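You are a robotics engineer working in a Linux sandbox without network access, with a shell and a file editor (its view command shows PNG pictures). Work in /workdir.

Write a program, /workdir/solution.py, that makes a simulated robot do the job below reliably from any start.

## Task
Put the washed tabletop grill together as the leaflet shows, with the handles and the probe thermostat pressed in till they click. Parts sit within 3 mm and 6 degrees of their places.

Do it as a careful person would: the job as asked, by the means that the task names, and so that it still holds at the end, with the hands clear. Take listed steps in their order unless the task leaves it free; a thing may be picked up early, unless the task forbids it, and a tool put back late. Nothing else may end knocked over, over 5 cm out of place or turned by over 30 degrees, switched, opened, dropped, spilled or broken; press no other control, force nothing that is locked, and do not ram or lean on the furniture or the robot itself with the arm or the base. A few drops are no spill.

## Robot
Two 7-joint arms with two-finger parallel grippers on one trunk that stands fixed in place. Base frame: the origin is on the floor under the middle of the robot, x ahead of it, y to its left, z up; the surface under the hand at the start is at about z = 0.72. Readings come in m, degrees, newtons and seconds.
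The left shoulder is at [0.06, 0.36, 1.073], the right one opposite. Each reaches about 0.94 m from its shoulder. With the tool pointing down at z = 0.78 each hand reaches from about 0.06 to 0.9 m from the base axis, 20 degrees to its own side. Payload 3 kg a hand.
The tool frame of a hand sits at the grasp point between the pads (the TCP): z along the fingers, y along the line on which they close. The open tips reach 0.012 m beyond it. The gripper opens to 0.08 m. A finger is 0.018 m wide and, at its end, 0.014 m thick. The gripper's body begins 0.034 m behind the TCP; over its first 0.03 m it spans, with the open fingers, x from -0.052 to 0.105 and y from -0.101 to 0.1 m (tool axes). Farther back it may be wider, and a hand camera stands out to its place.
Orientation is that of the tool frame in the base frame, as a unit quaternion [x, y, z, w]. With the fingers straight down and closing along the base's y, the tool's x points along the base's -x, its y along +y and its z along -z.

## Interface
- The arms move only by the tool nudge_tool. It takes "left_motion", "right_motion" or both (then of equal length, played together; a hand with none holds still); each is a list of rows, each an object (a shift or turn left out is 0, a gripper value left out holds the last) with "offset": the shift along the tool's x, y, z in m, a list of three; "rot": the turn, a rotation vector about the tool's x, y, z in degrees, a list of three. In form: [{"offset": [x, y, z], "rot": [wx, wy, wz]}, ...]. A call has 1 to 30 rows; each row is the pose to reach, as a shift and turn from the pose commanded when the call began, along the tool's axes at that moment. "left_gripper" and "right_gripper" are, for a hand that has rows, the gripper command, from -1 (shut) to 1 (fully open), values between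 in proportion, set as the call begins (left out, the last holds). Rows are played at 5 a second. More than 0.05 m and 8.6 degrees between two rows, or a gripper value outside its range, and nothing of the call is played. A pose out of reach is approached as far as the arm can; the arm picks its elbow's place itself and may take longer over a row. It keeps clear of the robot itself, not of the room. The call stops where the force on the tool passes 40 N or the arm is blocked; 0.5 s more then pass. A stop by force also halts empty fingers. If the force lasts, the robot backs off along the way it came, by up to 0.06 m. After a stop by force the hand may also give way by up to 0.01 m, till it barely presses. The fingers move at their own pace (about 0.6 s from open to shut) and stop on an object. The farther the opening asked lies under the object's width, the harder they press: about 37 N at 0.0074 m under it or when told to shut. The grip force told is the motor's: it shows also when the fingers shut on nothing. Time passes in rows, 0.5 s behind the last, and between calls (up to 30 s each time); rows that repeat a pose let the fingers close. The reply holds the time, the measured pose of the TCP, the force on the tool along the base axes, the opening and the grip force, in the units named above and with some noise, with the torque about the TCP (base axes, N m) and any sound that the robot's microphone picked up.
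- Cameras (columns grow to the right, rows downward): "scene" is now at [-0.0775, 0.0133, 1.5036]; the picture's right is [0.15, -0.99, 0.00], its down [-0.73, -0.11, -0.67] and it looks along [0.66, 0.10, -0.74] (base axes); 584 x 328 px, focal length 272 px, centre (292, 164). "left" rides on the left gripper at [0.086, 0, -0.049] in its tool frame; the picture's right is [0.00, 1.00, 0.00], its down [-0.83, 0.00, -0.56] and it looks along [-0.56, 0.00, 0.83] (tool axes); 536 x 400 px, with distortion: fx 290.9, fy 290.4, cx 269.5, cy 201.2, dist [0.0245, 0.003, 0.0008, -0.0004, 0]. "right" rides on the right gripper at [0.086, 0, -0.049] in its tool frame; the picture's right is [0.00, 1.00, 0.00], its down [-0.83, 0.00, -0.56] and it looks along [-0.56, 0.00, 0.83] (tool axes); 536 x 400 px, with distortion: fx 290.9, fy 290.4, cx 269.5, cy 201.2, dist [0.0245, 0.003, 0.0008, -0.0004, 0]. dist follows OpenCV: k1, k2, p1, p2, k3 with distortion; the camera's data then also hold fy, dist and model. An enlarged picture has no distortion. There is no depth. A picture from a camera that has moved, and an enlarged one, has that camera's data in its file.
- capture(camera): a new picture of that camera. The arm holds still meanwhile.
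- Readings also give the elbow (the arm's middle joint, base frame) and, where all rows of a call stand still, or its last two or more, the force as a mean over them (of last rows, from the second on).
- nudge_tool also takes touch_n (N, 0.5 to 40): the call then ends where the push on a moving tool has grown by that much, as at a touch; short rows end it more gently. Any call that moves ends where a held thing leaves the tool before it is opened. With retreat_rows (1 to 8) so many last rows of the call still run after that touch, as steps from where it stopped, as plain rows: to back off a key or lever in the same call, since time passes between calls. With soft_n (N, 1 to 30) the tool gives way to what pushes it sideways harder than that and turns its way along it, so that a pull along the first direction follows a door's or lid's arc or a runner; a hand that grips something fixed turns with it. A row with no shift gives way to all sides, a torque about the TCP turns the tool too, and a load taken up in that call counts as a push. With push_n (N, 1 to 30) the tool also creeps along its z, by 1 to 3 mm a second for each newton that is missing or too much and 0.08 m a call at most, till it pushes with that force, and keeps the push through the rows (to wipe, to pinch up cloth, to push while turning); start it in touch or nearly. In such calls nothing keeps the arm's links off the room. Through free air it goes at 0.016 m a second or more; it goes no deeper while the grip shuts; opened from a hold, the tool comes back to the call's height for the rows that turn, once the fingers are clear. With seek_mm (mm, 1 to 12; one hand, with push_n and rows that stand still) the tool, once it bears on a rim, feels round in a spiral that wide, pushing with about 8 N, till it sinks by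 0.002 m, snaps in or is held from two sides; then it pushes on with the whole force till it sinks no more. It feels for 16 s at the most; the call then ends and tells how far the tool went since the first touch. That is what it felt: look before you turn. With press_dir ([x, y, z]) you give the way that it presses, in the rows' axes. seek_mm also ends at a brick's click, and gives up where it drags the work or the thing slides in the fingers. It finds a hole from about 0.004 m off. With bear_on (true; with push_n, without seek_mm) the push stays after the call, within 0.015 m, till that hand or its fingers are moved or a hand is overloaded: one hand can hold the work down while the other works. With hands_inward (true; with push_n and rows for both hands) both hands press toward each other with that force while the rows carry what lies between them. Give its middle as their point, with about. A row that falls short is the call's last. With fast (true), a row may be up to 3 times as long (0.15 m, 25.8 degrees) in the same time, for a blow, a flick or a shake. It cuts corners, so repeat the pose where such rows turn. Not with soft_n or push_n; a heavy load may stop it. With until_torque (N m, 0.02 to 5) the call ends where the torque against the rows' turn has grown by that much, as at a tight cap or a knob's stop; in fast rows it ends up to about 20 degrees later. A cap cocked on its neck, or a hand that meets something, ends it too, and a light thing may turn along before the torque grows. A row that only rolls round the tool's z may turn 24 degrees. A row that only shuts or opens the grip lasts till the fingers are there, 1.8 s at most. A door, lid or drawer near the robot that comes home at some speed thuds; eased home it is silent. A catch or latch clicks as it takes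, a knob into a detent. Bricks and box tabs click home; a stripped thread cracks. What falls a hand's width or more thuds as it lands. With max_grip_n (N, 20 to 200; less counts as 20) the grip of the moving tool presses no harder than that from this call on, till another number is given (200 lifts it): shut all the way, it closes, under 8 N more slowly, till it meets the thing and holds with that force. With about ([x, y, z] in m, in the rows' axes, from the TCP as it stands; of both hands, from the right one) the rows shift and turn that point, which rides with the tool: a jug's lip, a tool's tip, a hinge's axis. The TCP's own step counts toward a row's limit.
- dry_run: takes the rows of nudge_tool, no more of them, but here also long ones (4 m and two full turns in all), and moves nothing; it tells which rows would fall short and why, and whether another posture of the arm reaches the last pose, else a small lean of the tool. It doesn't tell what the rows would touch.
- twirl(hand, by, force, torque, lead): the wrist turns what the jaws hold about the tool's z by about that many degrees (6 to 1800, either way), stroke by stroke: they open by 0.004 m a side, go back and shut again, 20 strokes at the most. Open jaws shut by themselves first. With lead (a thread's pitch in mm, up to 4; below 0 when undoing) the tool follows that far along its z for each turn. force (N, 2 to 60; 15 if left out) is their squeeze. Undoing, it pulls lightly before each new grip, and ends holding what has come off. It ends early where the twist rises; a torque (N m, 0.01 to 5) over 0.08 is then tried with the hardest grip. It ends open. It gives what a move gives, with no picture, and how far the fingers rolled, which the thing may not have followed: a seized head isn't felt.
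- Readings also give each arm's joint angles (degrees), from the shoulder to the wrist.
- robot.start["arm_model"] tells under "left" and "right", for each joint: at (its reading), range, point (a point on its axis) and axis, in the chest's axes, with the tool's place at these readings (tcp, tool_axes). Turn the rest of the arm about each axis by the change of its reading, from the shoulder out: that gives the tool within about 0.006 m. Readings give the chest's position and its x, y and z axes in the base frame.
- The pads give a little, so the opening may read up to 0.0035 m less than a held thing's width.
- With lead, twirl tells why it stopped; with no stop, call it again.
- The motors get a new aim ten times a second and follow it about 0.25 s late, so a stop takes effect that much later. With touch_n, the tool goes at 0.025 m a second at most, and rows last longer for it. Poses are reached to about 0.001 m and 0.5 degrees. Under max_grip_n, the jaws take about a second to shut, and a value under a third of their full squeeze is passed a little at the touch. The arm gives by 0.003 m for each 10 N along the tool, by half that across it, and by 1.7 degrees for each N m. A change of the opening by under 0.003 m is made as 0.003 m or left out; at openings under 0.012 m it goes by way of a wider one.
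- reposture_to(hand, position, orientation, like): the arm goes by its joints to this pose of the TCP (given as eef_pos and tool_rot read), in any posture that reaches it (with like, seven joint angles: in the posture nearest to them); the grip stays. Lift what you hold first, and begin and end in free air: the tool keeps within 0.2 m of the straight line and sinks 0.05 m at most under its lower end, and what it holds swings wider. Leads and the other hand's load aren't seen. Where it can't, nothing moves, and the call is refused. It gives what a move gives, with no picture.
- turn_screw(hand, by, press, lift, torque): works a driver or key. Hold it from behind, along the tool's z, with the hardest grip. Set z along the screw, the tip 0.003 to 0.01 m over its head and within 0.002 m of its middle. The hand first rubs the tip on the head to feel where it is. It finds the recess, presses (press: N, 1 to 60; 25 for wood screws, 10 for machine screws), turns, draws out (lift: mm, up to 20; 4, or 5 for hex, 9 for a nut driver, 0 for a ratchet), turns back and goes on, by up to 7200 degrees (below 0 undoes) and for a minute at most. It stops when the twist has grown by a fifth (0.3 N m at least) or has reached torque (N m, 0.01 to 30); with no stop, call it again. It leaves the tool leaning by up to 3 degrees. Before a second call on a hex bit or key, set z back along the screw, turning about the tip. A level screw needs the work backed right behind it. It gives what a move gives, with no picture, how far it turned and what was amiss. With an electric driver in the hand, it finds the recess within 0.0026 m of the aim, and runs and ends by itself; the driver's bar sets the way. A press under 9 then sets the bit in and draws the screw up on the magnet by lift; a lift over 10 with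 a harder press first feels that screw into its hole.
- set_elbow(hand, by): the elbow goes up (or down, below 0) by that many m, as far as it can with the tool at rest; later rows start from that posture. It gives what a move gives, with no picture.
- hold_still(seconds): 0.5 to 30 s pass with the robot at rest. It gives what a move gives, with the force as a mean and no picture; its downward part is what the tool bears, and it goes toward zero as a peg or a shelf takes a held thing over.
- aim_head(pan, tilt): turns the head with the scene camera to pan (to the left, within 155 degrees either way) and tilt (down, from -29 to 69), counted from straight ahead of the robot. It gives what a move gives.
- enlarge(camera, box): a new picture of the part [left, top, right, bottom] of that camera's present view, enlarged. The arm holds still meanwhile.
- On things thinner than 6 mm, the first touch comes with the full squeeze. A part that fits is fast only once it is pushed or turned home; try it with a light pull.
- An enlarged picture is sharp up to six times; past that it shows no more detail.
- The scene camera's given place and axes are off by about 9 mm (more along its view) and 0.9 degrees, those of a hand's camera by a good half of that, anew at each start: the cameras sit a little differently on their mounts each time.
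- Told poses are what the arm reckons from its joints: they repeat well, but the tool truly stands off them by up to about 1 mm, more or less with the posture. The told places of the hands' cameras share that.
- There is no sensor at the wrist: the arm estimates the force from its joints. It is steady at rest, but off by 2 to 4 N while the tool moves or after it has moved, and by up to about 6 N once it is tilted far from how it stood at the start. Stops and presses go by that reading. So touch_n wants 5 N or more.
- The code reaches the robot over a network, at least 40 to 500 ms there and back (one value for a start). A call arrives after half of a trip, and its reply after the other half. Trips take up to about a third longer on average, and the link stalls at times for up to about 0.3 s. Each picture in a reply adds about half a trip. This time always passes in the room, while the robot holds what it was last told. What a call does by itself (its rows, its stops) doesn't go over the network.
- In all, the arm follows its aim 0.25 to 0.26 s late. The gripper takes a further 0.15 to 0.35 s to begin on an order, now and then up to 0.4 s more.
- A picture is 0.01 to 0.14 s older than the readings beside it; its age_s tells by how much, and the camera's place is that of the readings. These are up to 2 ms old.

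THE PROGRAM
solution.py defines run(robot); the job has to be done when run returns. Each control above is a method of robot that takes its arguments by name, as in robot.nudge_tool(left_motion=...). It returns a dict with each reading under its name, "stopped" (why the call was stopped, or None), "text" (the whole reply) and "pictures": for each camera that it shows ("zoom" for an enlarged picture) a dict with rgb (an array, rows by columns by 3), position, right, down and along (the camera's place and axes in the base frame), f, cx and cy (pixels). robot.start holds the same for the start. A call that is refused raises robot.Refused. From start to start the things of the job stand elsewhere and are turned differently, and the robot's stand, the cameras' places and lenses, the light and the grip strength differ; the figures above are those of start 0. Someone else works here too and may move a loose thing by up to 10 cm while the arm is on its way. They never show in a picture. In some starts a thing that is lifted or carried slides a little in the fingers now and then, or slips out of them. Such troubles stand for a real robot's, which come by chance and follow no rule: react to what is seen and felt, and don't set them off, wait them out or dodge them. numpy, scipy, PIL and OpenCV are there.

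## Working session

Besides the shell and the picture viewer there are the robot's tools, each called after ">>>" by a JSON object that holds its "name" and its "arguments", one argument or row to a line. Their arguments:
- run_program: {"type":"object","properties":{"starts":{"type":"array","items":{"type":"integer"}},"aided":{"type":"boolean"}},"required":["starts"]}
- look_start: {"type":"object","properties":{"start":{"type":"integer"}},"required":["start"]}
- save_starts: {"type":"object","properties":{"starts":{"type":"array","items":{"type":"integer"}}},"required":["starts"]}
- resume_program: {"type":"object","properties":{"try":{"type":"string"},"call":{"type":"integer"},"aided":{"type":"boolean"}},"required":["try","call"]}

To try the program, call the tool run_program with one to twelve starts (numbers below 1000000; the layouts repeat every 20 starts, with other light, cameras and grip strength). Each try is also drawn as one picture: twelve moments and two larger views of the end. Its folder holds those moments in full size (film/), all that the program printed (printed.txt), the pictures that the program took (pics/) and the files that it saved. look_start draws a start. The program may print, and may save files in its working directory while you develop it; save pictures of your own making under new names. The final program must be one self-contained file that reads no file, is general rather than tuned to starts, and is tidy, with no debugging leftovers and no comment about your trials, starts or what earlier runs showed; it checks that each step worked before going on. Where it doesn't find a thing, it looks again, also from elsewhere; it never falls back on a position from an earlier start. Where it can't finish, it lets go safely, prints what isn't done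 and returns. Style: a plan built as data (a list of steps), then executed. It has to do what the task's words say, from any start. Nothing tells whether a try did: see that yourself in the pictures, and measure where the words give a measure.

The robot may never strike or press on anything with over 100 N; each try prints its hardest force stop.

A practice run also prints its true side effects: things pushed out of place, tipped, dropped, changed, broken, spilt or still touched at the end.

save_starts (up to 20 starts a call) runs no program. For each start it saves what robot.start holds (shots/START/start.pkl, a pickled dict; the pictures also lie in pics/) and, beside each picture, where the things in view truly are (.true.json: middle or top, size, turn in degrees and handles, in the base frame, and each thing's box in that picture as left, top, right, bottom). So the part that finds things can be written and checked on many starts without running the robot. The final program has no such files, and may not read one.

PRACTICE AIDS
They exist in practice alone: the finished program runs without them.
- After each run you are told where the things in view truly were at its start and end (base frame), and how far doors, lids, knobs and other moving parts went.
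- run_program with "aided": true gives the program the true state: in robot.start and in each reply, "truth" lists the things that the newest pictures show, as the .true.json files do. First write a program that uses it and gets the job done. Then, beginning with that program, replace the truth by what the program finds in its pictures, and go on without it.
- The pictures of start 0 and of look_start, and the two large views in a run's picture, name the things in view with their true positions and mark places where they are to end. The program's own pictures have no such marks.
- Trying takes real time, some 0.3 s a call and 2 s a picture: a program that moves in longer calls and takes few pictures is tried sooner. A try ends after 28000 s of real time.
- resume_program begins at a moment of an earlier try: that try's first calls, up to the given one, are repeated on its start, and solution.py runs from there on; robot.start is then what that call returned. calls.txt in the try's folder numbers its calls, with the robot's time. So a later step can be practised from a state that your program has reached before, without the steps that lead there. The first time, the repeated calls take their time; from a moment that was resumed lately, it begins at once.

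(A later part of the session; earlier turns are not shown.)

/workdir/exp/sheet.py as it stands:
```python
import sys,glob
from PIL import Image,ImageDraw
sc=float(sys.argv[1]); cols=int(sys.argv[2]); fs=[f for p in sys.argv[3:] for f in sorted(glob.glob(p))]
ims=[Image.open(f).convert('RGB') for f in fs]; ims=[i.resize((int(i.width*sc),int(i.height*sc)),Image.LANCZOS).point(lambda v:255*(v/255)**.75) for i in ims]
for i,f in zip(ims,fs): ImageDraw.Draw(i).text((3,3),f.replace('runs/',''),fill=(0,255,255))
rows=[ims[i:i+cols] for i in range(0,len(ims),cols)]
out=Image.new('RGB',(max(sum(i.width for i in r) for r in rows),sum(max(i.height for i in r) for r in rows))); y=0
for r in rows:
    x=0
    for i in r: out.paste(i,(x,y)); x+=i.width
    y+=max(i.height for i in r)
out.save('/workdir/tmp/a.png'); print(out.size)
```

```bash
cd /workdir && cat src/f_kinds.py src/g_bench.py src/h_planning.py src/j_plan.py
```

```text
# ---------------------------------------------------------------------------------------------------------- kinds

@dataclass(eq=False)
class Hold:
    """The tool's pose in a part's frame, the part's width there, and how wide the hand opens round it."""
    pose: np.ndarray
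    width: float
    opening: int
    cost: float
    hang: float = 0.0       # the angle by which a part that is too heavy to be held level is tipped up

    def tip(self, share=1.0):
        """The part's motion, in its own frame, while it is tipped up about the rim that lies opposite the hold."""
        side = np.sign(self.pose[0, 3])
        hinge = mm(-77 * side, 0, 10)
        return hinge @ turn(y=-side * self.hang * share) @ inv(hinge)


def holds(point, yaws, width, opening, tilts=(0,), roll=0, cost=0.0, hang=0.0):
    """Holds at a point. At yaw 0 the fingers close along the part's y; a tilt above 0 raises the camera."""
    return [Hold(mm(*point) @ turn(z=yaw) @ DOWN @ turn(x=roll) @ turn(y=tilt), width, opening,
                 cost + abs(tilt - tilts[0]) / 12, hang) for yaw, tilt in itertools.product(yaws, tilts)]


@dataclass(eq=False)
class Kind:
    name: str
    shape: Shape
    holds: list
    tone: tuple                                                 # least and most brightness, and most colour
    grid: float                                                 # the step at which pictures are searched, mm
    count: int = 1
    twins: list = field(default_factory=lambda: turns(0))       # turns after which it is the same
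    rests: list = field(default_factory=lambda: [np.eye(4)])    # how it may lie on a level top
    falls: list = field(default_factory=lambda: ASKEW)          # how it may be tipped after a fall
    slack: tuple = (0,)                                         # angles by which the closing fingers may right it
    sway: float = 0.0                                           # how far it is free to lean in its slot
    reach_down: float = 0.0                                     # how far past the hold the tips feel for it, mm
    speed: float = 1.0


DARK, GREY, WHITE, MIRROR = (0.15, 0.7, 0.55), (0.35, 1.7, 0.52), (0.72, 3.0, 0.5), (0.15, 1.1, 1.0)
TILTS, WIDE_TILTS = (0, 15, -15), (0, 15, -15, 30, -30)
HALF_TURN = turns(0, 180)
IN_RACK, LEANING = turns(4, -4, 9, -9, axis=X), turns(15, -15, 26, -26, 42, -42, axis=X)
ASKEW = turns(0, 16, -16, axis=X) + turns(14, -14, axis=Y)
SLACK, GUARD_SLACK = (0, 6, -6, 11, -11), tuple(range(-30, 31, 2))

CHUTE = Kind(
    "grease chute", chute_shape(),
    holds((0, 0, 30), [90], 18, 28, WIDE_TILTS) + holds((0, 0, 30), [0], 40, 48, WIDE_TILTS, cost=1)
    + holds((-6, 0, 30.5), [0], 40, 48, [-48], cost=5) + holds((6.5, 0, 29.5), [0], 40, 48, [56], cost=6)
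    + holds((8, 0, 23), [0], 40, 48, [81], cost=3) + holds((-8, 0, 23), [0], 40, 48, [-81], cost=3),
    GREY, 1.0, twins=HALF_TURN, rests=[np.eye(4), mm(z=5) @ turn(y=81)],
    falls=turns(0, 25, 55, 81, 105, axis=Y) + turns(20, axis=X))
REFLECTOR = Kind(
    "heat reflector", reflector_shape(), holds((0, 0, 17), [90, -90], 3, 20, TILTS), GREY, 2.0, slack=SLACK, speed=0.7)
INSULATOR = Kind(
    "insulator", insulator_shape(),
    holds((0, 0, 28), [0], 18, 26, TILTS) + holds((0, 0, 29.5), [0], 18, 26, (30, -30), cost=3)
    + holds((-7.5, 0, 22.5), [0], 18, 30, [-47], cost=3) + holds((0, -10, 13), [0], 26, 36, roll=-90, cost=2)
    + holds((-6, 0, 13), [0], 18, 28, [-90], cost=2) + holds((-8, 0, 18), [0], 18, 28, (-90, -75), cost=3)
    + holds((-8, 0, 8), [0], 18, 28, (-90, -105), cost=3),
    WHITE, 1.0, count=4, rests=[np.eye(4), mm(z=9) @ turn(y=90)], falls=turns(0, 25, 50, 72, 90, axis=Y),
    twins=[yaw @ end for yaw in turns(*range(0, 360, 15)) for end in (np.eye(4), mm(z=26) @ turn(x=180))])
ELEMENT = Kind(
    "heating element", element_shape(),
    holds((0, 0, 20), [90, -90], 44, 54, TILTS)
    + [hold for x in (34, -34) for y, roll in ((55, 0), (55, 15), (55, -15), (72, 0))
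       for hold in holds((x, y, 16), [90, -90], 6.6, 18, TILTS, roll, cost=y / 6)],
    DARK, 1.5, slack=SLACK, speed=0.7)
PLATE = Kind(
    "cooking plate", plate_shape(),
    [hold for point in ((-79, -23, 26), (-79, 23, 26), (79, 0, 26)) for hang, cost in ((45, 0), (38, 3))
     for hold in holds(point, [-90, 90], 4, 13, cost=cost, hang=hang)],
    DARK, 2.5, slack=(0, 5, -5), reach_down=7, speed=0.5)
HANDLE = Kind(
    "carrying handle", handle_shape(),
    holds((0, 0, 42), [0], 16, 26, TILTS) + holds((0, -6, 40), [0], 12, 24, TILTS, roll=-90, cost=2)
    + holds((0, 6, 40), [0], 12, 24, TILTS, roll=90, cost=2)
    + [hold for x in (34, -34) for y, z, tilt in ((7.5, 21, 65), (6.5, 22, 90), (8, 20, 115), (8.5, 18, 135))
       for yaw in (1, -1) for hold in holds((x, y, z), [90 * yaw], 13.4, 26, [tilt * yaw], cost=5)],
    DARK, 1.5, count=2, twins=HALF_TURN, rests=[np.eye(4), mm(z=7) @ turn(x=90)],
    falls=turns(0, 25, 50, 75, 100, 125, 150, 180, axis=X))
SIDE_GUARD = Kind(
    "sloped splash guard", side_guard_shape(),
    holds((25, 0, 61), [0, 180], 2, 10, WIDE_TILTS) + holds((-10, 0, 60), [0, 180], 2, 10, WIDE_TILTS, cost=1)
    + holds((7, 0, 72), [0, 180], 2, 10, TILTS, cost=5)
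    + [hold for point in ((38, 0, 65), (7, 0, 73)) for hold in holds(point, [0, 180], 2, 17, TILTS, cost=7)],
    MIRROR, 1.5, count=2, rests=IN_RACK, falls=LEANING, slack=GUARD_SLACK, sway=9, speed=0.8)
BACK_GUARD = Kind(
    "long splash guard", back_guard_shape(),
    holds((0, 0, 69), [0], 2, 10, WIDE_TILTS) + holds((0, 0, 73), [0], 2, 17, TILTS, cost=5),
    MIRROR, 2.0, twins=HALF_TURN, rests=IN_RACK, falls=LEANING, slack=GUARD_SLACK, sway=9, speed=0.8)
WARMER = Kind(
    "bun warmer", warmer_shape(),
    holds((0, 0, 18), [90], 46, 54, WIDE_TILTS) + holds((0, 45, 18), [90, -90], 46, 54, WIDE_TILTS, cost=3)
    + holds((0, 85, 18), [90, -90], 46, 54, WIDE_TILTS, cost=9),
    GREY, 2.0, twins=HALF_TURN, slack=SLACK, speed=0.8)
THERMOSTAT = Kind(
    "probe thermostat", thermostat_shape(),
    holds((-36, 0, 18), [180], 40, 52, (20, 10, 0, 30)) + holds((-40, 0, 18), [0], 40, 52, (0, -15), cost=3)
    + holds((-30, 0, 30), [90, -90], 60, 72, cost=6)
    + [hold for side in (1, -1) for yaw in (1, -1)
       for hold in holds((-30, 9 * side, 28), [90 * yaw], 60, 72, [25 * side * yaw], cost=6)],
    GREY, 1.5, slack=SLACK)
CUP = Kind(
    "grease cup", cup_shape(),
    holds((-46, 0, 20), [180], 21.5, 34, (25, 12, 35)) + holds((-43.5, 0, 22), [180], 21.5, 34, cost=3)
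    + holds((-46, 0, 22), [0], 21.5, 34, (-22, 0), cost=4),
    DARK, 2.0)


# ---------------------------------------------------------------------------------------------------------- bench

@dataclass(eq=False)
class Place:
    """Where a part may be put, in the housing's frame."""
    pose: np.ndarray
    clear: tuple = (0, 0, 25)       # the shift by which the part is clear of that place, mm
    drop: float = 0.0               # how far above it the fingers let go, mm
    guided: float = 3.0             # how far before it the part is already guided, mm
    clicks: bool = False
    within: float = 4.0             # how far from it the part may be seen, mm; less where the part is not held to it
    play: tuple = (1.5, 1.5, 2, 1.5, 1.5, 1)    # how it may lie otherwise there: along and about its axes, mm, degrees
    tries: tuple = (None,) * 3      # for each try, the shift by which the part is aimed off, mm; None is to feel round
    wall: int = 0                   # the side, along its y, of the wall on which the part is to lean
    exact: bool = True              # whether the part has to be measured in the fingers before it goes there


def slot(pose, wall):
    """The place of a guard."""
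    tries = [(0, 0), (0, 0), (0, 1), (0, -1), (1.5, 0), (-1.5, 0), (1.5, 1), (-1.5, -1), (1.5, -1), (-1.5, 1), (0, 2),
             (0, -2), (3, 0), (-3, 0)]
    return Place(pose, (0, 0, 26), guided=9, within=2.3, play=(1.2, 0.5, 0.5, 3, 0.4, 0.3), tries=tries, wall=wall)


def socket(pose, depth, **rest):
    """The place of a part that goes in from the front."""
    tries = [(0, 0), (0, 1.2), (0, -1.2), (0, 0, 1.2), (0, 0, -1.2), None, None]
    return Place(pose, (-depth, 0, 0), play=(2, 1.2, 0.6, 0.5, 0.5, 1), tries=tries, **rest)


@dataclass(eq=False)
class Part:
    kind: Kind
    pose: np.ndarray
    place: Place = None             # where it was last put
    seated: bool = False
    sought: int = 0                 # how often it has been looked for in vain

    @property
    def body(self):
        return self.kind.shape, self.pose

    @property
    def middle(self):
        return apply(self.pose, self.kind.shape.middle)


def upright_at(shape, pose):
    """The base's axes at a shape's middle, in the shape's own frame."""
    return inv(pose) @ shift(*apply(pose, shape.middle))


def along_ray(shape, pose, view):
    """Axes at a shape's middle, in the shape's own frame, whose z is the line of sight."""
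    frame = shift(*apply(pose, shape.middle))
    ray = unit(frame[:3, 3] - view.pose[:3, 3])
    across = unit(np.cross(ray, X))
    frame[:3, :3] = np.c_[across, np.cross(ray, across), ray]
    return inv(pose) @ frame


def has_tone(kind, pose, views, others):
    """Whether a place in the views is about as bright, and as grey, as the kind."""
    colours = []
    for view in views:
        points = apply(pose, kind.shape.filling)
        points = points[view.shows(points, others=others)]
        if len(points):
            colours += list(view.colours(points) / view.usual)
    if not colours:
        return False
    colour, (darkest, brightest, most_coloured) = np.median(colours, 0), kind.tone
    return darkest < colour.mean() < brightest and np.ptp(colour) / max(colour.max(), 0.5) < most_coloured


class Bench:
    """What is known of the table: where the housing stands and where the parts are."""

    def __init__(self, housing):
        self.housing = housing
        self.table = housing        # where the housing stood at first
        self.parts = []
        self.lost = []              # parts that are to be looked for near where they were last known
        self.haunts = []            # the kind, pose and place wherever a part has been or was to go
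        self.holders = []           # the room of parts that have stood in holders or on pegs
        self.stands = []            # the holders that are big enough to be in the fingers' way
        self.misses = []            # the kind, spot, arm and hold of each grasp that failed

    def bodies(self, but=None):
        return [(HOUSING, self.housing)] + [part.body for part in self.parts if part is not but]

    def room(self, bodies, but=None, most=0.02):
        return room_between(bodies, self.bodies(but) + [(SURROUNDINGS, self.table), (TOP, self.table)], most)

    def missing(self, kind):
        return kind.count - sum(part.kind is kind for part in self.parts)

    def loose(self, kind):
        return [part for part in self.parts if part.kind is kind and not part.seated]

    def neighbours(self, part, distance):
        """The loose parts that stand within a distance of a part, the nearest first."""
        rooms = {other: room_between([part.body], [other.body], distance)
                 for other in self.parts if other is not part and not other.seated}
        return sorted((other for other in rooms if rooms[other] < distance), key=rooms.get)

    def is_urgent(self, part):
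        """Whether a part lies in the housing, or is a guard that leans on another or that others may lean on."""
        inside = np.all(np.abs(apply(inv(self.housing), part.middle)[:2]) < (0.1, 0.16))
        return inside or bool(part.kind.sway) and (lean(part.pose) > 12 or len(self.neighbours(part, 0.032)) > 1)

    def leave(self, part):
        """Takes note of where a part is taken from."""
        self.haunts.append((part.kind, part.pose, part.place))
        standing = lean(part.pose) < 8 and abs(part.pose[2, 3] - self.table[2, 3]) < 12 * MM
        if standing and part.kind is HANDLE:
            self.stands.append((STAND, part.pose))
        if standing and part.kind in (CHUTE, INSULATOR) and part.place is None:
            self.holders.append(part.body)

    def lose(self, part):
        if part in self.parts:
            self.parts.remove(part)
            self.lost.append(part)
            self.haunts.append((part.kind, part.pose, part.place))

    def add(self, kind, pose):
        """Takes note of a part that has been found, in the stead of the nearest lost one."""
        part = Part(kind, pose, self.place_at(kind, pose))
        self.parts.append(part)
        lost = [other for other in self.lost if other.kind is kind]
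        if lost:
            self.lost.remove(min(lost, key=lambda other: np.linalg.norm(other.middle - part.middle)))

    def place_at(self, kind, pose):
        """The place in which a part with this pose is, or into which it had begun to go, if there is one."""
        middle = apply(pose, kind.shape.middle)
        return next((place for other, haunt, place in self.haunts[::-1]
                     if other is kind and np.linalg.norm(apply(haunt, kind.shape.middle) - middle) < 15 * MM), None)

    def misses_at(self, part):
        """The arms and holds with which grasps have failed where a part is taken to be."""
        return [(arm, hold) for kind, spot, arm, hold in self.misses
                if kind is part.kind and np.linalg.norm(spot - part.middle) < 12 * MM]

    def plausible(self, kind, pose, views):
        """Whether a part not yet known may be at a pose: in a place, or with the right tone, room and a support."""
        shape, middle = kind.shape, apply(pose, kind.shape.middle)
        if any(np.linalg.norm(middle - part.middle) < 12 * MM for part in self.parts if part.kind is kind):
            return False
        low = apply(pose, shape.frame)[:, 2].min() < self.table[2, 3] + 25 * MM
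        return bool(self.place_at(kind, pose)) or (
            has_tone(kind, pose, views, self.bodies()) and self.room([(shape, mm(z=3) @ pose)]) > -4 * MM
            and (low or room_between([(shape, mm(z=-6) @ pose)], self.bodies()) < 2 * MM))

    def levels_at(self, spot):
        """The heights above the table, in millimetres, of the tops on which something may lie round a spot."""
        if np.any(np.abs(apply(inv(self.housing), spot)[:2]) > (0.16, 0.22)):
            return [4]
        return [4, 67] if any(part.kind is PLATE and part.seated for part in self.parts) else [4, 40, 60]

    def refit(self, part, views):
        """Measures a loose part anew: it may have been shifted or, if it is a guard, have leant over in its slot."""
        shape = part.kind.shape
        doubt, wider = spread(1.5, 1.5, 1, 1, 1, 1.5, upright_at(shape, part.pose)), (3, 3, 1, 1, 1, 3)
        if part.kind.sway:
            doubt, wider = spread(1.5, 0.8, 1, 3, 0.1, 1, mm(z=7)), (2, 1.5, 1, 2.5, 1, 2)
        return best_fit(shape, part.pose, views, doubt, wider, self.bodies(part))

    def candidates(self, kind, views, levels):
        """Fits of a kind's shape to the likeliest places in the views, where it would rest on tops at the levels."""
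        shape, fits = kind.shape, []
        for view, rest, level in itertools.product(views, kind.rests, levels):
            rest = shift(*-apply(rest, shape.middle)[:2]) @ rest
            sweep = 360 / sum((rest @ twin @ inv(rest))[2, 2] > 0.99 for twin in kind.twins)
            centre = view.ground(view.centre, self.table[2, 3] + level * MM)[0]
            radius = 0.4 * np.linalg.norm(view.pose[:3, 3] - centre) * view.size[0] / view.focal
            poses = (pose for pose in search(view, shape, rest, centre, radius, kind.grid, sweep, 80)
                     if self.plausible(kind, pose, views))
            for pose in itertools.islice(poses, 3 + 2 * kind.count):
                about = upright_at(shape, pose)
                for start in [pose, pose @ about @ turn(z=180) @ inv(about)][:1 + (sweep > 180)]:
                    doubt = spread(2, 2, 3, 2.5, 2.5, 2, upright_at(shape, start))
                    fits.append(self.discount(kind, fit(shape, start, views, doubt, self.bodies())))
        return fits

    def fallen(self, part, views, levels):
        """Fits of a lost part near its last pose, where it may have come to lie askew or to lean on something."""
        kind, shape, fits = part.kind, part.kind.shape, []
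        radius, sweep = (0.05, 30) if kind.sway else (0.1, 360)
        for view, fall, level in itertools.product(views[0 if kind.sway else -2:], kind.falls, levels):
            rest = shift(*-apply(fall, shape.middle)[:2], -apply(fall, shape.frame)[:, 2].min()) @ fall
            centre = np.r_[part.middle[:2], self.table[2, 3] + level * MM]
            poses = search(view, shape, turn(z=heading(part.pose)) @ rest, centre, radius, kind.grid, sweep, 20)
            for pose in itertools.islice((pose for pose in poses if self.plausible(kind, pose, views)), 3):
                doubt = spread(1.5, 1.5, 6, 4, 4, 2, along_ray(shape, pose, view))
                fits.append(fit(shape, pose, views, doubt, self.bodies()))
        return [self.polish(kind, found.pose, views) for found in sorted(fits, key=lambda found: -found.score)[:12]]

    def polish(self, kind, pose, views):
        doubt = spread(1, 1, 1, 3, 3, 2, upright_at(kind.shape, pose))
        return self.discount(kind, fit(kind.shape, pose, views, doubt, self.bodies()))

    def discount(self, kind, found):
        """Lowers the score of a find where grasps have failed, or which rests on one view or on parallel edges only."""
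        found.score -= 0.04 * len(self.misses_at(Part(kind, found.pose))) + 0.12 * (found.views < 2)
        found.score -= 0.5 * max(0.5 - found.all_round, 0)
        return found


# ------------------------------------------------------------------------------------------------------- planning

@dataclass
class Move:
    """One pick and place. The twins are the turns of the part under which the hold is meant at either end."""
    arm: Arm
    hold: Hold
    pick_twin: np.ndarray
    slack: float
    place: Place
    place_twin: np.ndarray

    @property
    def target(self):
        """The pose, in the housing's frame, at which the part arrives."""
        return self.place.pose @ self.place_twin @ self.hold.tip()


BACK_OFF = mm(z=-55)
SPOTS = [(-153, -110, 0), (-153, 0, 0), (-153, 110, 0), (-40, 340, 6), (-60, -330, 4), (90, -330, 4), (0, -480, 4)]


def ways_to_hold(bench, arms, part, pose, clear, slacks):
    """For each arm and hold that can be at a part with this pose: the cost, the twin and the slack that do best."""
    below = [(TOP, shift(*pose[:2, 3], apply(pose, part.kind.shape.frame)[:, 2].min())), *bench.stands]
    found = {}
    for arm, hold in itertools.product(arms, part.kind.holds):
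        choices = []
        for twin, slack in itertools.product(part.kind.twins, slacks):
            tool = pose @ twin @ hold.pose @ turn(x=slack)
            if tool[2, 2] < -0.4 and abs(tool[2, 1]) < 0.45:
                choices.append((arm.strain(tool) + (slack / 4) ** 2 / 2, tool, twin, slack))
        for cost, tool, twin, slack in sorted(choices, key=lambda choice: choice[0]):
            if cost >= found.get((arm, hold), [np.inf])[0]:
                break
            fingers = finger_shape(hold.opening)
            tipped = pose @ twin @ hold.tip() @ inv(pose @ twin) @ tool
            hands = [(shape, at) for shape in (fingers, PALM) for at in (tool, tool @ mm(z=-15), tool @ mm(z=-30))]
            hands += [(PALM, tipped)] * bool(hold.hang)
            if clear[2] == 0:
                hands += [(PALM, mm(*np.multiply(clear, share)) @ tool) for share in (0.25, 0.5, 0.75, 1)]
                hands += [(fingers, mm(*clear) @ tool), (part.kind.shape, mm(*clear) @ pose)]
            room = min(bench.room(hands, part, 5 * MM), room_between([(fingers, tool)], below) + 2 * MM) / MM
            if room > 0.3:
                cost += (5 - room) * 0.6 + arm.strain(tool @ BACK_OFF) / 2
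                cost += arm.strain(mm(*clear) @ tipped) * (2 if hold.hang else 0.5)
                if cost < found.get((arm, hold), [np.inf])[0]:
                    found[arm, hold] = cost, twin, slack
    return found


def stops_for(bench, part):
    """Free places where a part may be set down for another hold or for the other arm."""
    kind, shape = part.kind, part.kind.shape
    stops, poses = [], []
    if kind is HANDLE:
        stops = [Place(mm(0, y, 38), drop=6, guided=3.5) for y in (153, -153)]
    if kind is SIDE_GUARD:
        stops = [slot(mm(5, 129 * side, 44), -side) for side in (1, -1)]
    if kind is INSULATOR:
        poses += [bench.housing @ mm(-89, y, 62) for y in (70, -70)]
        poses += [bench.table @ mm(*spot) @ kind.rests[1] for spot in ((-165, -160, 0), (-165, 160, 0), (60, 350, 6))]
    elif not kind.sway:
        rest = shift(*-apply(kind.rests[-1], shape.middle)[:2]) @ kind.rests[-1]
        poses += [bench.table @ mm(*spot) @ yaw @ rest for spot in SPOTS for yaw in turns(0, 90, 180, 270)]
        if part.place is None and (rest[2, 2] > 0.9 or lean(part.pose) > 45):
            here = shift(*part.middle)
            poses += [here @ yaw @ inv(here) @ part.pose for yaw in turns(*range(30, 360, 30))]
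    stops += [Place(inv(bench.housing) @ pose, guided=9, exact=kind is INSULATOR) for pose in poses
              if room_between([(shape, pose)], bench.holders + bench.stands) > 12 * MM]
    return [stop for stop in stops
            if bench.room([(shape, mm(*stop.clear) @ bench.housing @ stop.pose)], part) > 4 * MM
            and (stop.drop or stop.wall or bench.room([(shape, mm(z=7) @ bench.housing @ stop.pose)], part) > 4 * MM)]


def plan_moves(bench, arms, part, seat, stops):
    """The cheapest moves that bring a part to its seat, if need be by way of up to three stops, and their cost."""
    @functools.cache
    def placing(place):
        return ways_to_hold(bench, arms, part, mm(z=place.drop) @ bench.housing @ place.pose, place.clear, [0])

    def cheapest(sources, place):
        options = [(np.inf, [])]
        for cost, moves, picking in sources:
            for (arm, hold), (pick_cost, pick_twin, slack) in picking.items():
                if (arm, hold) in placing(place):
                    place_cost, place_twin, _ = placing(place)[arm, hold]
                    options.append((cost + 4 + hold.cost + pick_cost + place_cost,
                                    moves + [Move(arm, hold, pick_twin, slack, place, place_twin)]))
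        return min(options, key=lambda option: option[0])

    misses = bench.misses_at(part)
    picking = ways_to_hold(bench, arms, part, part.pose, (0, 0, 40), part.kind.slack)
    sources = [(0, [], {way: (cost + 6 * misses.count(way), *rest) for way, (cost, *rest) in picking.items()})]
    best = cheapest(sources, seat)
    for enough in (20, 45, 90):
        if best[0] > enough:
            sources = [(*cheapest(sources, stop), placing(stop)) for stop in stops]
            best = min(best, cheapest(sources, seat), key=lambda option: option[0])
    return best


def plan_room(bench, arms, part, seat, other):
    """The move that takes another part out of the way between a part and its seat, or None if none helps."""
    def helps(pose):
        trial = copy.copy(bench)
        trial.parts = [each for each in bench.parts if each is not other] + [Part(other.kind, pose)]
        return plan_moves(trial, arms, part, seat, stops_for(trial, part))[0] < np.inf

    if not helps(shift(z=1.0) @ other.pose):
        return None
    plans = sorted((plan_moves(bench, arms, other, stop, []) for stop in stops_for(bench, other)), key=lambda p: p[0])
    moves = [moves[0] for _, moves in plans if moves]
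    return next((move for move in moves if helps(bench.housing @ move.place.pose)), None)


# ----------------------------------------------------------------------------------------------------------- plan

PLAN = [
    (CHUTE, Place(mm(-89, 0, 38), (0, 0, 22), drop=10, guided=8)),
    (REFLECTOR, Place(mm(0, 0, 38.2), (0, 0, 32))),
    *[(INSULATOR, Place(mm(x, y, 39.7), (0, 0, 19), drop=9.3)) for x in (55, -55) for y in (95, -95)],
    (ELEMENT, Place(mm(0, -74, 39.7), (0, 0, 30))),
    (PLATE, Place(mm(0, 0, 55.8), (0, 0, 22), within=2.4)),
    *[(HANDLE, Place(mm(0, y, 38), (0, 0, 22), guided=11, clicks=True)) for y in (153, -153)],
    *[(SIDE_GUARD, slot(mm(5, 129 * side, 44), -side)) for side in (1, -1)],
    (BACK_GUARD, slot(mm(89, 0, 44) @ turn(z=90), -1)),
    (WARMER, Place(mm(43, 0, 96), (0, 0, 26), drop=2, guided=10, within=2.2)),
    (THERMOSTAT, socket(mm(-104, -88, 10), 45, guided=25, clicks=True)),
    (CUP, socket(mm(-72.3, 0, 10), 87, drop=2, guided=5, within=2.4)),
]


def run(robot):
    job, left_to_do = Job(robot), list(PLAN)
    try:
        job.get_bearings()
        job.survey([kind for kind, _ in PLAN])
        while left_to_do:
            job.carry_out(*left_to_do[0])
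            left_to_do.pop(0)
    except (Trouble, robot.Refused) as trouble:
        print("Stopped, since %s. Not put in: %s." % (trouble, ", ".join(kind.name for kind, _ in left_to_do)))
    job.withdraw()
```

```bash
cd /workdir && cat exp/trace.py && cat mk && ls runs/022_start97 | grep -i warmer
```

```text
# ---- development tracing
import pickle, time, sys, traceback, base64
from PIL import Image, ImageDraw
np.set_printoptions(precision=2,suppress=True,linewidth=200)
def log(*a): print(*a,file=open("log.txt","a"))
def rel(A,B): s=as_step(inv(A)@B); return np.r_[s[:3]*1000,np.degrees(s[3:])].round(1)
class Proxy:
    def __init__(s,r): s._r=r; s.n=0; s.start=r.start; s.Refused=r.Refused; s.t=0
    def __getattr__(s,name):
        def call(**k):
            s.n+=1; out=getattr(s._r,name)(**k); s.t=out.get('time',s.t)
            extra=[l for l in out['text'].split('\n') if any(w in l.lower() for w in('sound','heard','click','thud'))]
            if extra: log('   #%d SOUND'%s.n,extra)
            return out
        return call
G={}
def who(d=2):
    f=sys._getframe(d); names=[]
    while f and len(names)<3: names.append(f.f_code.co_name); f=f.f_back
    return '<'.join(names)
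_play=Arm.play
def play(s,poses,gap=None,**o):
    st=_play(s,poses,gap,**o); opt={k:v for k,v in o.items()}
    log('   #%d t%.0f %s %s n%d'%(G['r'].n,G['r'].t,s.name[0],who(),len(poses)),'g%s'%gap if gap is not None else '',opt or '','err',rel(poses[-1],s.pose),'F',s.force,'gap',s.opening.__round__(1),'q',s.angles.round().astype(int) if len(poses)>8 else '',(st or '')[:100].replace('the force on the tool changed by as much as was asked','TOUCH').split('; the comm')[0], s.reply['text'][:400].split('\n')[0] if 'seek_mm' in o else '')
    return st
Arm.play=play
def overlay(view,items,others=()):
    im=cv2.resize(view.rgb,None,fx=1.5,fy=1.5,interpolation=cv2.INTER_CUBIC)
    for shape,pose in items:
        e=Edges(view,shape,pose,3,others)
        if not e.count: continue
        o,c=e.nearest(1.2)
        for p,oo,cc in zip(e.pixels,o,c):
            q=(p+.5)*1.5-.5; cv2.circle(im,(int(q[0]*16),int(q[1]*16)),14,(0,255,0) if cc>.3 and abs(oo)<1.3 else (255,0,255),-1,cv2.LINE_AA,4)
    return im
def pack(v): return dict(rgb=v.rgb,f=v.focal,cx=v.centre[0]+.5,cy=v.centre[1]+.5,position=v.pose[:3,3],right=v.pose[:3,0],down=v.pose[:3,1],along=v.pose[:3,2],tool=getattr(v,'tool',None),blockers=[(b.planes,b.frame,p) for b,p in v.blockers])
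KINDS=[v for v in list(globals().values()) if isinstance(v,Kind)]
def sname(shape): return 'housing' if shape is HOUSING else next((k.name for k in KINDS if k.shape is shape),'?')
_fit=fit
def fit(shape,pose,views,doubt,others=()):
    f=_fit(shape,pose,views,doubt,others); w=sys._getframe(1).f_code.co_name
    d=1
    while w in('best_fit','refit'): d+=1; w=sys._getframe(d).f_code.co_name
    if w not in('candidates','<listcomp>','<genexpr>','sight_housing','sight_pads','fallen','polish','retrace'):
        G['k']=G.get('k',0)+1; tag='f%03d_%s_%s'%(G['k'],w,sname(shape).split()[-1])
        each=[_fit(shape,f.pose,[v],spread(*[.001]*6),others) for v in views] if len(views)>1 else []
        log('  FIT',tag,'%.2f/%d'%(f.score,f.count),' '.join('%.2f/%d'%(e.score,e.count) for e in each),'moved',rel(pose,f.pose),'in housing',rel(G['job'].bench.housing,f.pose) if G['job'].bench else '')
        pickle.dump(dict(shape=sname(shape),pose=pose,found=f.pose,views=[pack(v) for v in views],doubt=doubt,others=[(sname(s),p) for s,p in others]),open(tag+'.pkl','wb'))
        if shape is not HOUSING or f.score<.6:
            ims=[overlay(v,[(shape,f.pose)],others) for v in views]; h=max(i.shape[0] for i in ims)
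            Image.fromarray(np.hstack([np.pad(i,((0,h-i.shape[0]),(0,0),(0,0))) for i in ims])).save(tag+'.jpg',quality=85)
    return f
_rec=Scout.recognise
def recognise(s,kind,views,*a,**k):
    t=time.time(); b=s.bench; n=len(b.parts)
    for v in views:
        if not hasattr(v,'saved'): G['v']=v.saved=G.get('v',0)+1; pickle.dump(pack(v),open('v%02d.pkl'%G['v'],'wb'))
    if not b.missing(kind): return
    out=_rec(s,kind,views,*a,**k)
    log('  RECOGNISE',kind.name,'v',[v.saved for v in views],[rel(b.housing,p.pose) for p in b.parts[n:]],'missing',b.missing(kind),'scores',G.pop('cand',''),'%.0fs'%(time.time()-t))
    return out
Scout.recognise=recognise
_retrace=Scout.retrace
def retrace(s,part):
    t=time.time(); b=s.bench; n=len(b.parts); G['rt']=G.get('rt',0)+1; st=state(s); vs=[]; insp=s.inspect
    def inspect(*a,**k): o=insp(*a,**k); vs.extend(o); return o
    s.inspect=inspect
    try: _retrace(s,part)
    finally: del s.inspect
    pickle.dump(dict(state=st,kind=part.kind.name,last=part.pose,views=[pack(v) for v in vs],haunts=[(k.name,p) for k,p,_ in b.haunts]),open('rt%02d.pkl'%G['rt'],'wb'))
    if vs: Image.fromarray(np.hstack([cv2.resize(overlay(v,[p.body for p in b.parts[n:]],b.bodies()[:n+1]),(536,400)) for v in vs])).save('rt%02d.jpg'%G['rt'],quality=85)
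    log('  RETRACE',G['rt'],part.kind.name,'last',rel(b.housing,part.pose),'->',[(rel(b.housing,p.pose),p.place is not None) for p in b.parts[n:]],'%.0fs'%(time.time()-t))
Scout.retrace=retrace
_cand=Bench.candidates
def candidates(s,*a):
    out=_cand(s,*a); best=[]
    for f in out:
        if all(np.linalg.norm(apply(f.pose,a[0].shape.middle)-apply(g.pose,a[0].shape.middle))>.008 for g in best): best.append(f)
    G['cand']=[round(float(f.score),2) for f in best[:a[0].count+2]]; return out
Bench.candidates=candidates
def state(job):
    b=job.bench; seats=[p[1] for p in PLAN]
    return dict(housing=b.housing,table=b.table,parts=[(p.kind.name,p.pose,p.seated,seats.index(p.place) if p.place in seats else None) for p in b.parts],holders=[(sname(s),p) for s,p in b.holders],
        cams=[(c.place,c.mount,c.focal_scale) for c in(job.arms[1].camera,job.arms[0].camera,job.head)],start=G['start'],k=G.get('k',0))
def kind_of(n): return next(k for k in KINDS if k.name==n)
def restore(robot,st):
    robot.start=st['start']; G['start']=st['start']; G['k']=st['k']
    for c in st['start']['pictures'].values(): c['rgb']=np.zeros(c['shape'],'u1')
    job=Job(robot); job.bench=Bench(st['table']); job.bench.housing=st['housing']
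    job.bench.parts=[Part(kind_of(n),p,None if i is None else PLAN[i][1],s) for n,p,s,i in st['parts']]; job.bench.holders=[(kind_of(n).shape,p) for n,p in st['holders']]
    for c,(pl,m,f) in zip((job.arms[1].camera,job.arms[0].camera,job.head),st['cams']): c.place,c.mount[:],c.focal_scale=pl,m,f
    r=robot.hold_still(seconds=.5)
    for a in job.arms: a.reply=r
    for c in st['start']['pictures'].values(): del c['rgb']
    return job
_take=Job.take
def take(s,part,move):
    log(' TAKE',part.kind.name,move.arm.name,'hold',part.kind.holds.index(move.hold),'slack',move.slack,'at',rel(s.bench.housing,part.pose),'to',rel(np.eye(4),move.place.pose))
    return _take(s,part,move)
Job.take=take
_recover=Job.recover
def recover(s,arm):
    log(' TROUBLE',repr(sys.exc_info()[1]),'call',G['r'].n); Image.fromarray(s.overview().rgb).save('trouble%04d.jpg'%G['r'].n); return _recover(s,arm)
Job.recover=recover
_choose=Job.choose
def choose(s,kind,seat):
    try: return _choose(s,kind,seat)
    except Trouble as e: log(' TROUBLE(choose)',repr(e),'call',G['r'].n); G['c']=G.get('c',0)+1; pickle.dump(state(s),open('stateC%d.pkl'%G['c'],'wb')); raise
Job.choose=choose
_is_at=Job.is_at
def is_at(s,part,pose):
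    ok=_is_at(s,part,pose); log('  ISAT',ok,rel(part.pose,pose)); return ok
Job.is_at=is_at
_insert=Job.insert
def insert(s,arm,place,goal,seek):
    ok=_insert(s,arm,place,goal,seek); log('  INSERT',ok,'off',((arm.pose[:3,3]-goal[:3,3])/MM).round(1),'clicked',arm.clicked); return ok
Job.insert=insert
_do=Job.carry_out
def do(s,kind,seat):
    i=next(i for i,p in enumerate(PLAN) if p[1] is seat)
    log('STEP',i,kind.name,'call',G['r'].n,'t %.0f'%G['r'].t,'real %.0f'%(time.time()-G['t0'])); pickle.dump(state(s),open('state%02d.pkl'%i,'wb'))
    return _do(s,kind,seat)
Job.carry_out=do
_init=Job.__init__
def init(s,robot): _init(s,robot); G['job']=s
Job.__init__=init
_run=run
def run(robot):
    G['t0']=time.time(); robot=G['r']=Proxy(robot)
    try:
        if RESUME:
            st=pickle.loads(base64.b64decode(RESUME)); job=restore(robot,st); robot.n=st['call']+1; main(job,st['step'])
        else:
            G['start']={k:v for k,v in robot.start.items() if k not in('truth','pictures')}
            G['start']['pictures']={c:{**{k:v for k,v in p.items() if k!='rgb'},'shape':p['rgb'].shape} for c,p in robot.start['pictures'].items()}
            _run(robot)
    except Exception as e:
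        log(traceback.format_exc()); print('EXC',repr(e)[:150])
    log('END t %.0f real %.0f calls %d'%(robot.t,time.time()-G['t0'],robot.n))
def main(job,step):
    for kind,seat in PLAN[step:STOP]: job.carry_out(kind,seat)
    job.withdraw()
RESUME=None; STOP=None
LIMIT=4200
_att=Job.attempt
def attempt(s,kind,seat):
    if time.time()-G['t0']>LIMIT: raise G['r'].Refused('DEV time limit')
    return _att(s,kind,seat)
Job.attempt=attempt
def truth_now(job,words=('',)):
    ts=job.robot.capture(camera='scene').get('truth',[]); H=[t for t in ts if 'housing' in t['name']]
    if not H: return ''
    H=H[0]; a=np.radians(H['yaw']+90); c,s_=np.cos(a),np.sin(a); out=[]
    for t in ts:
        if any(w in t['name'] for w in words):
            d=(np.array(t['centre'])-H['centre'])*1000; out.append('%s(%.0f,%.0f,%.0f|%.0f,%s)'%(t['name'].replace(' ','_'),c*d[0]+s_*d[1],-s_*d[0]+c*d[1],d[2]+31,t['yaw']-H['yaw']-90,t['tilt']))
    return ' '.join(out)
_wd=Job.withdraw
def withdraw(s):
    _wd(s); log('TRUTH',truth_now(s))
Job.withdraw=withdraw
#!/bin/bash
# ./mk [extra.py...]  -> traced build;  R=runs/dir:step ./mk -> resume build
cd /workdir; cat src/[a-y]_*.py exp/trace.py "$@" > solution.py
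if [ -n "$R" ]; then python3 - <<'P' >> solution.py
import os,pickle,base64,re,sys
d,step=os.environ['R'].split(':'); st=pickle.load(open('%s/state%02d.pkl'%(d,int(step)),'rb')); st['step']=int(step)
st['call']=int(re.search(r'^STEP %s .* call (\d+)'%step,open(d+'/log.txt').read(),re.M).group(1)); print('call',st['call'],file=sys.stderr)
print('RESUME=%r'%base64.b64encode(pickle.dumps(st)).decode())
P
fi
f006_examine_warmer.jpg
f006_examine_warmer.pkl
f007_examine_warmer.jpg
f007_examine_warmer.pkl
f220_examine_warmer.jpg
f220_examine_warmer.pkl
f221_examine_warmer.jpg
f221_examine_warmer.pkl
f223_take_warmer.jpg
f223_take_warmer.pkl
f224_take_warmer.jpg
f224_take_warmer.pkl
f226_examine_warmer.jpg
f226_examine_warmer.pkl
f227_examine_warmer.jpg
f227_examine_warmer.pkl
f228_examine_warmer.jpg
f228_examine_warmer.pkl
f229_examine_warmer.jpg
f229_examine_warmer.pkl
f230_examine_warmer.jpg
f230_examine_warmer.pkl
f231_examine_warmer.jpg
f231_examine_warmer.pkl
f233_take_warmer.jpg
f233_take_warmer.pkl
f234_take_warmer.jpg
f234_take_warmer.pkl
f236_examine_warmer.jpg
f236_examine_warmer.pkl
f237_examine_warmer.jpg
f237_examine_warmer.pkl
f238_examine_warmer.jpg
f238_examine_warmer.pkl
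f239_examine_warmer.jpg
f239_examine_warmer.pkl
f240_examine_warmer.jpg
f240_examine_warmer.pkl
f241_examine_warmer.jpg
f241_examine_warmer.pkl
f242_examine_warmer.jpg
f242_examine_warmer.pkl
f243_examine_warmer.jpg
f243_examine_warmer.pkl
f244_examine_warmer.jpg
f244_examine_warmer.pkl
f245_examine_warmer.jpg
f245_examine_warmer.pkl
f246_examine_warmer.jpg
f246_examine_warmer.pkl
f247_examine_warmer.jpg
f247_examine_warmer.pkl
f248_examine_warmer.jpg
f248_examine_warmer.pkl
f249_examine_warmer.jpg
f249_examine_warmer.pkl
f250_examine_warmer.jpg
f250_examine_warmer.pkl
f251_examine_warmer.jpg
f251_examine_warmer.pkl
f252_examine_warmer.jpg
f252_examine_warmer.pkl
f253_examine_warmer.jpg
f253_examine_warmer.pkl
f255_take_warmer.jpg
f255_take_warmer.pkl
f258_measure_grip_warmer.jpg
f258_measure_grip_warmer.pkl
f261_measure_grip_warmer.jpg
f261_measure_grip_warmer.pkl
f262_measure_grip_warmer.jpg
f262_measure_grip_warmer.pkl
f265_verify_warmer.jpg
f265_verify_warmer.pkl
```

```bash
cd /workdir && python3 exp/sheet.py 0.8 1 'runs/022_start97/f220_examine_warmer.jpg' 'runs/022_start97/f223_take_warmer.jpg' && grep -n "warmer" runs/022_start97/log.txt | cut -c1-190 | head -50
```

```text
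(1286, 950)
31:  RECOGNISE bun warmer v [5, 6] [] missing 1 scores [0.23, 0.09, 0.15] 13s
38:  RECOGNISE bun warmer v [7, 8] [] missing 1 scores [0.57, 0.18, 0.07] 11s
45:  RECOGNISE bun warmer v [5, 6] [] missing 1 scores [0.25, 0.09, -0.0] 4s
48:  FIT f006_examine_warmer 0.63/1031 0.67/511 0.59/519 moved [ 0.4  0.2 -1.8 -0.2 -1.3  0.1] in housing [ -51.8 -512.2    0.4    1.7   -2.1   69.5]
49:  FIT f007_examine_warmer 0.60/931 0.62/412 0.61/519 moved [ 2.3  0.7 -3.5 -0.1 -6.7  0.1] in housing [ -51.6 -510.2   -1.2    5.1   -6.8   69.4]
50:  RECOGNISE bun warmer v [7, 8] [] missing 1 scores [0.57, 0.18, 0.07] 17s
591:STEP 13 bun warmer call 457 t 922 real 1825
595:  RECOGNISE bun warmer v [9, 10] [] missing 1 scores [0.22, 0.2, 0.05] 2s
598:  RECOGNISE bun warmer v [11, 12] [] missing 1 scores [0.57, 0.15, 0.13] 2s
599:  RECOGNISE bun warmer v [9, 10] [] missing 1 scores [0.22, 0.2, 0.05] 2s
602:  FIT f220_examine_warmer 0.70/1029 0.66/511 0.76/519 moved [-0.1 -0.5 -1.7 -0.1  0.6  0.2] in housing [ -52.  -512.5    0.3    0.6   -0.5   69.5]
603:  FIT f221_examine_warmer 0.62/1029 0.61/510 0.64/519 moved [ 0.2  0.5 -2.  -0.1 -0.4  0.2] in housing [ -52.8 -511.9   -0.1    1.2   -1.3   69.5]
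604:  RECOGNISE bun warmer v [11, 12] [array([ -52. , -512.5,    0.3,    0.6,   -0.5,   69.5])] missing 0 scores [0.57, 0.15, 0.13] 14s
605: TAKE bun warmer left hold 0 slack 0 at [ -52.  -512.5    0.3    0.6   -0.5   69.5] to [43.  0. 96.  0.  0.  0.]
609:  FIT f223_take_warmer 0.71/323  moved [ 1.5 -0.1  1.2  0.4 -0.  -0.1] in housing [ -52.5 -513.8    1.4    0.8    0.3 -110.6]
610:  FIT f224_take_warmer 0.72/323  moved [ 1.5  0.3  1.2  0.5 -0.1 -0.1] in housing [ -52.2 -514.     1.4    0.8    0.2 -110.6]
611: TROUBLE Lost('the bun warmer is not where it was') call 474
621:  FIT f226_examine_warmer 0.62/1031 0.64/512 0.60/519 moved [-0.6 -0.3 -0.9  0.2  2.2 -0.1] in housing [ -51.8 -511.9    0.2    2.6    2.1 -110.4]
622:  FIT f227_examine_warmer 0.61/931 0.58/412 0.62/519 moved [-2.3 -0.9 -2.2  0.2  7.3 -0. ] in housing [ -51.8 -510.    -1.1    7.5    5.5 -110.3]
623:  RETRACE 2 bun warmer last [ -52.  -512.5    0.3    0.6    0.7 -110.5] -> [] 57s
626:  RECOGNISE bun warmer v [13, 14] [] missing 1 scores [0.14, 0.21, 0.06] 2s
629:  RECOGNISE bun warmer v [15, 16] [] missing 1 scores [0.56, 0.13, 0.07] 2s
630:  RECOGNISE bun warmer v [13, 14] [] missing 1 scores [0.14, 0.21, 0.06] 2s
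633:  FIT f228_examine_warmer 0.66/1030 0.72/511 0.60/519 moved [ 0.4 -0.4 -2.2 -0.1 -1.4  0.1] in housing [ -51.8 -512.2    0.3    1.7   -2.2   69.5]
634:  FIT f229_examine_warmer 0.64/931 0.66/412 0.63/519 moved [ 2.2 -0.1 -3.7 -0.1 -6.8  0.1] in housing [ -51.5 -510.3   -1.2    4.9   -6.8   69.4]
635:  RECOGNISE bun warmer v [15, 16] [] missing 1 scores [0.56, 0.13, 0.07] 15s
640:  FIT f230_examine_warmer 0.73/1031 0.70/513 0.76/519 moved [ 0.1 -0.8 -0.6  0.2 -0.1  0.1] in housing [ -51.8 -512.7    0.3    0.4   -0.1   69.6]
641:  FIT f231_examine_warmer 0.68/1030 0.71/511 0.67/519 moved [ 0.7 -0.5 -1.2  0.2 -2.   0.1] in housing [ -51.8 -512.    -0.2    1.5   -1.8   69.5]
642:  RECOGNISE bun warmer v [17, 18] [array([ -51.8, -512.7,    0.3,    0.4,   -0.1,   69.6])] missing 0 scores [0.56, 0.27, 0.27] 12s
643: TAKE bun warmer right hold 0 slack 0 at [ -51.8 -512.7    0.3    0.4   -0.1   69.6] to [43.  0. 96.  0.  0.  0.]
646:  FIT f233_take_warmer 0.50/319  moved [ 0.7 -0.2 -1.  -0.7  0.1 -0.5] in housing [ -52.3 -513.2   -0.7   -0.3    1.1 -110.9]
647:  FIT f234_take_warmer 0.50/317  moved [ 0.7 -1.  -1.3 -0.8  0.1 -0.5] in housing [ -53.  -513.    -0.9   -0.4    1.2 -110.9]
648: TROUBLE Lost('the bun warmer is not where it was') call 513
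658:  FIT f236_examine_warmer 0.69/1030 0.72/510 0.70/519 moved [-0.4 -0.2 -1.6  0.2  1.1 -0. ] in housing [ -51.9 -512.    -0.4    1.7    1.5 -110.5]
659:  FIT f237_examine_warmer 0.68/1030 0.72/511 0.67/519 moved [-0.6 -0.2 -1.7  0.2  1.5 -0.1] in housing [ -51.8 -511.9   -0.5    2.1    1.8 -110.5]
660:  RETRACE 3 bun warmer last [ -51.9 -512.7    0.3    0.1    0.4 -110.4] -> [] 66s
663:  RECOGNISE bun warmer v [19, 20] [] missing 1 scores [0.15, 0.15, 0.05] 2s
666:  RECOGNISE bun warmer v [21, 22] [] missing 1 scores [0.53, 0.11, 0.04] 2s
667:  RECOGNISE bun warmer v [19, 20] [] missing 1 scores [0.15, 0.15, 0.05] 2s
670:  FIT f238_examine_warmer 0.69/1029 0.70/510 0.69/519 moved [-0.1 -0.  -1.8 -0.2 -0.   0.1] in housing [ -51.8 -512.5    0.5    1.    -1.    69.5]
671:  FIT f239_examine_warmer 0.71/1032 0.68/513 0.74/519 moved [-0.7 -0.2 -1.3 -0.   1.8  0.2] in housing [ -51.9 -513.1    0.9    0.1    0.7   69.6]
672:  RECOGNISE bun warmer v [21, 22] [] missing 1 scores [0.53, 0.11, 0.04] 14s
677:  FIT f240_examine_warmer 0.72/1030 0.70/513 0.75/519 moved [ 0.3 -0.4 -0.6  0.2 -0.4  0.1] in housing [ -51.9 -512.5    0.1    0.6   -0.4   69.5]
678:  FIT f241_examine_warmer 0.73/1032 0.70/513 0.76/519 moved [ 0.1 -0.4 -0.4  0.2  0.2  0.1] in housing [ -52.  -512.7    0.3    0.2    0.2   69.6]
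679:  RECOGNISE bun warmer v [23, 24] [] missing 1 scores [0.52, 0.18, 0.26] 12s
682:  RECOGNISE bun warmer v [25, 26] [] missing 1 scores [0.19, 0.38, 0.17] 1s
685:  RECOGNISE bun warmer v [27, 28] [] missing 1 scores [0.17, 0.15, 0.03] 2s
688:  RECOGNISE bun warmer v [29, 30] [] missing 1 scores [0.21, 0.09, 0.1] 1s
692:  RECOGNISE bun warmer v [31, 32] [] missing 1 scores [0.25, 0.18, 0.11] 3s
695:  RECOGNISE bun warmer v [33, 34] [] missing 1 scores [0.13, 0.25, 0.45] 3s
```

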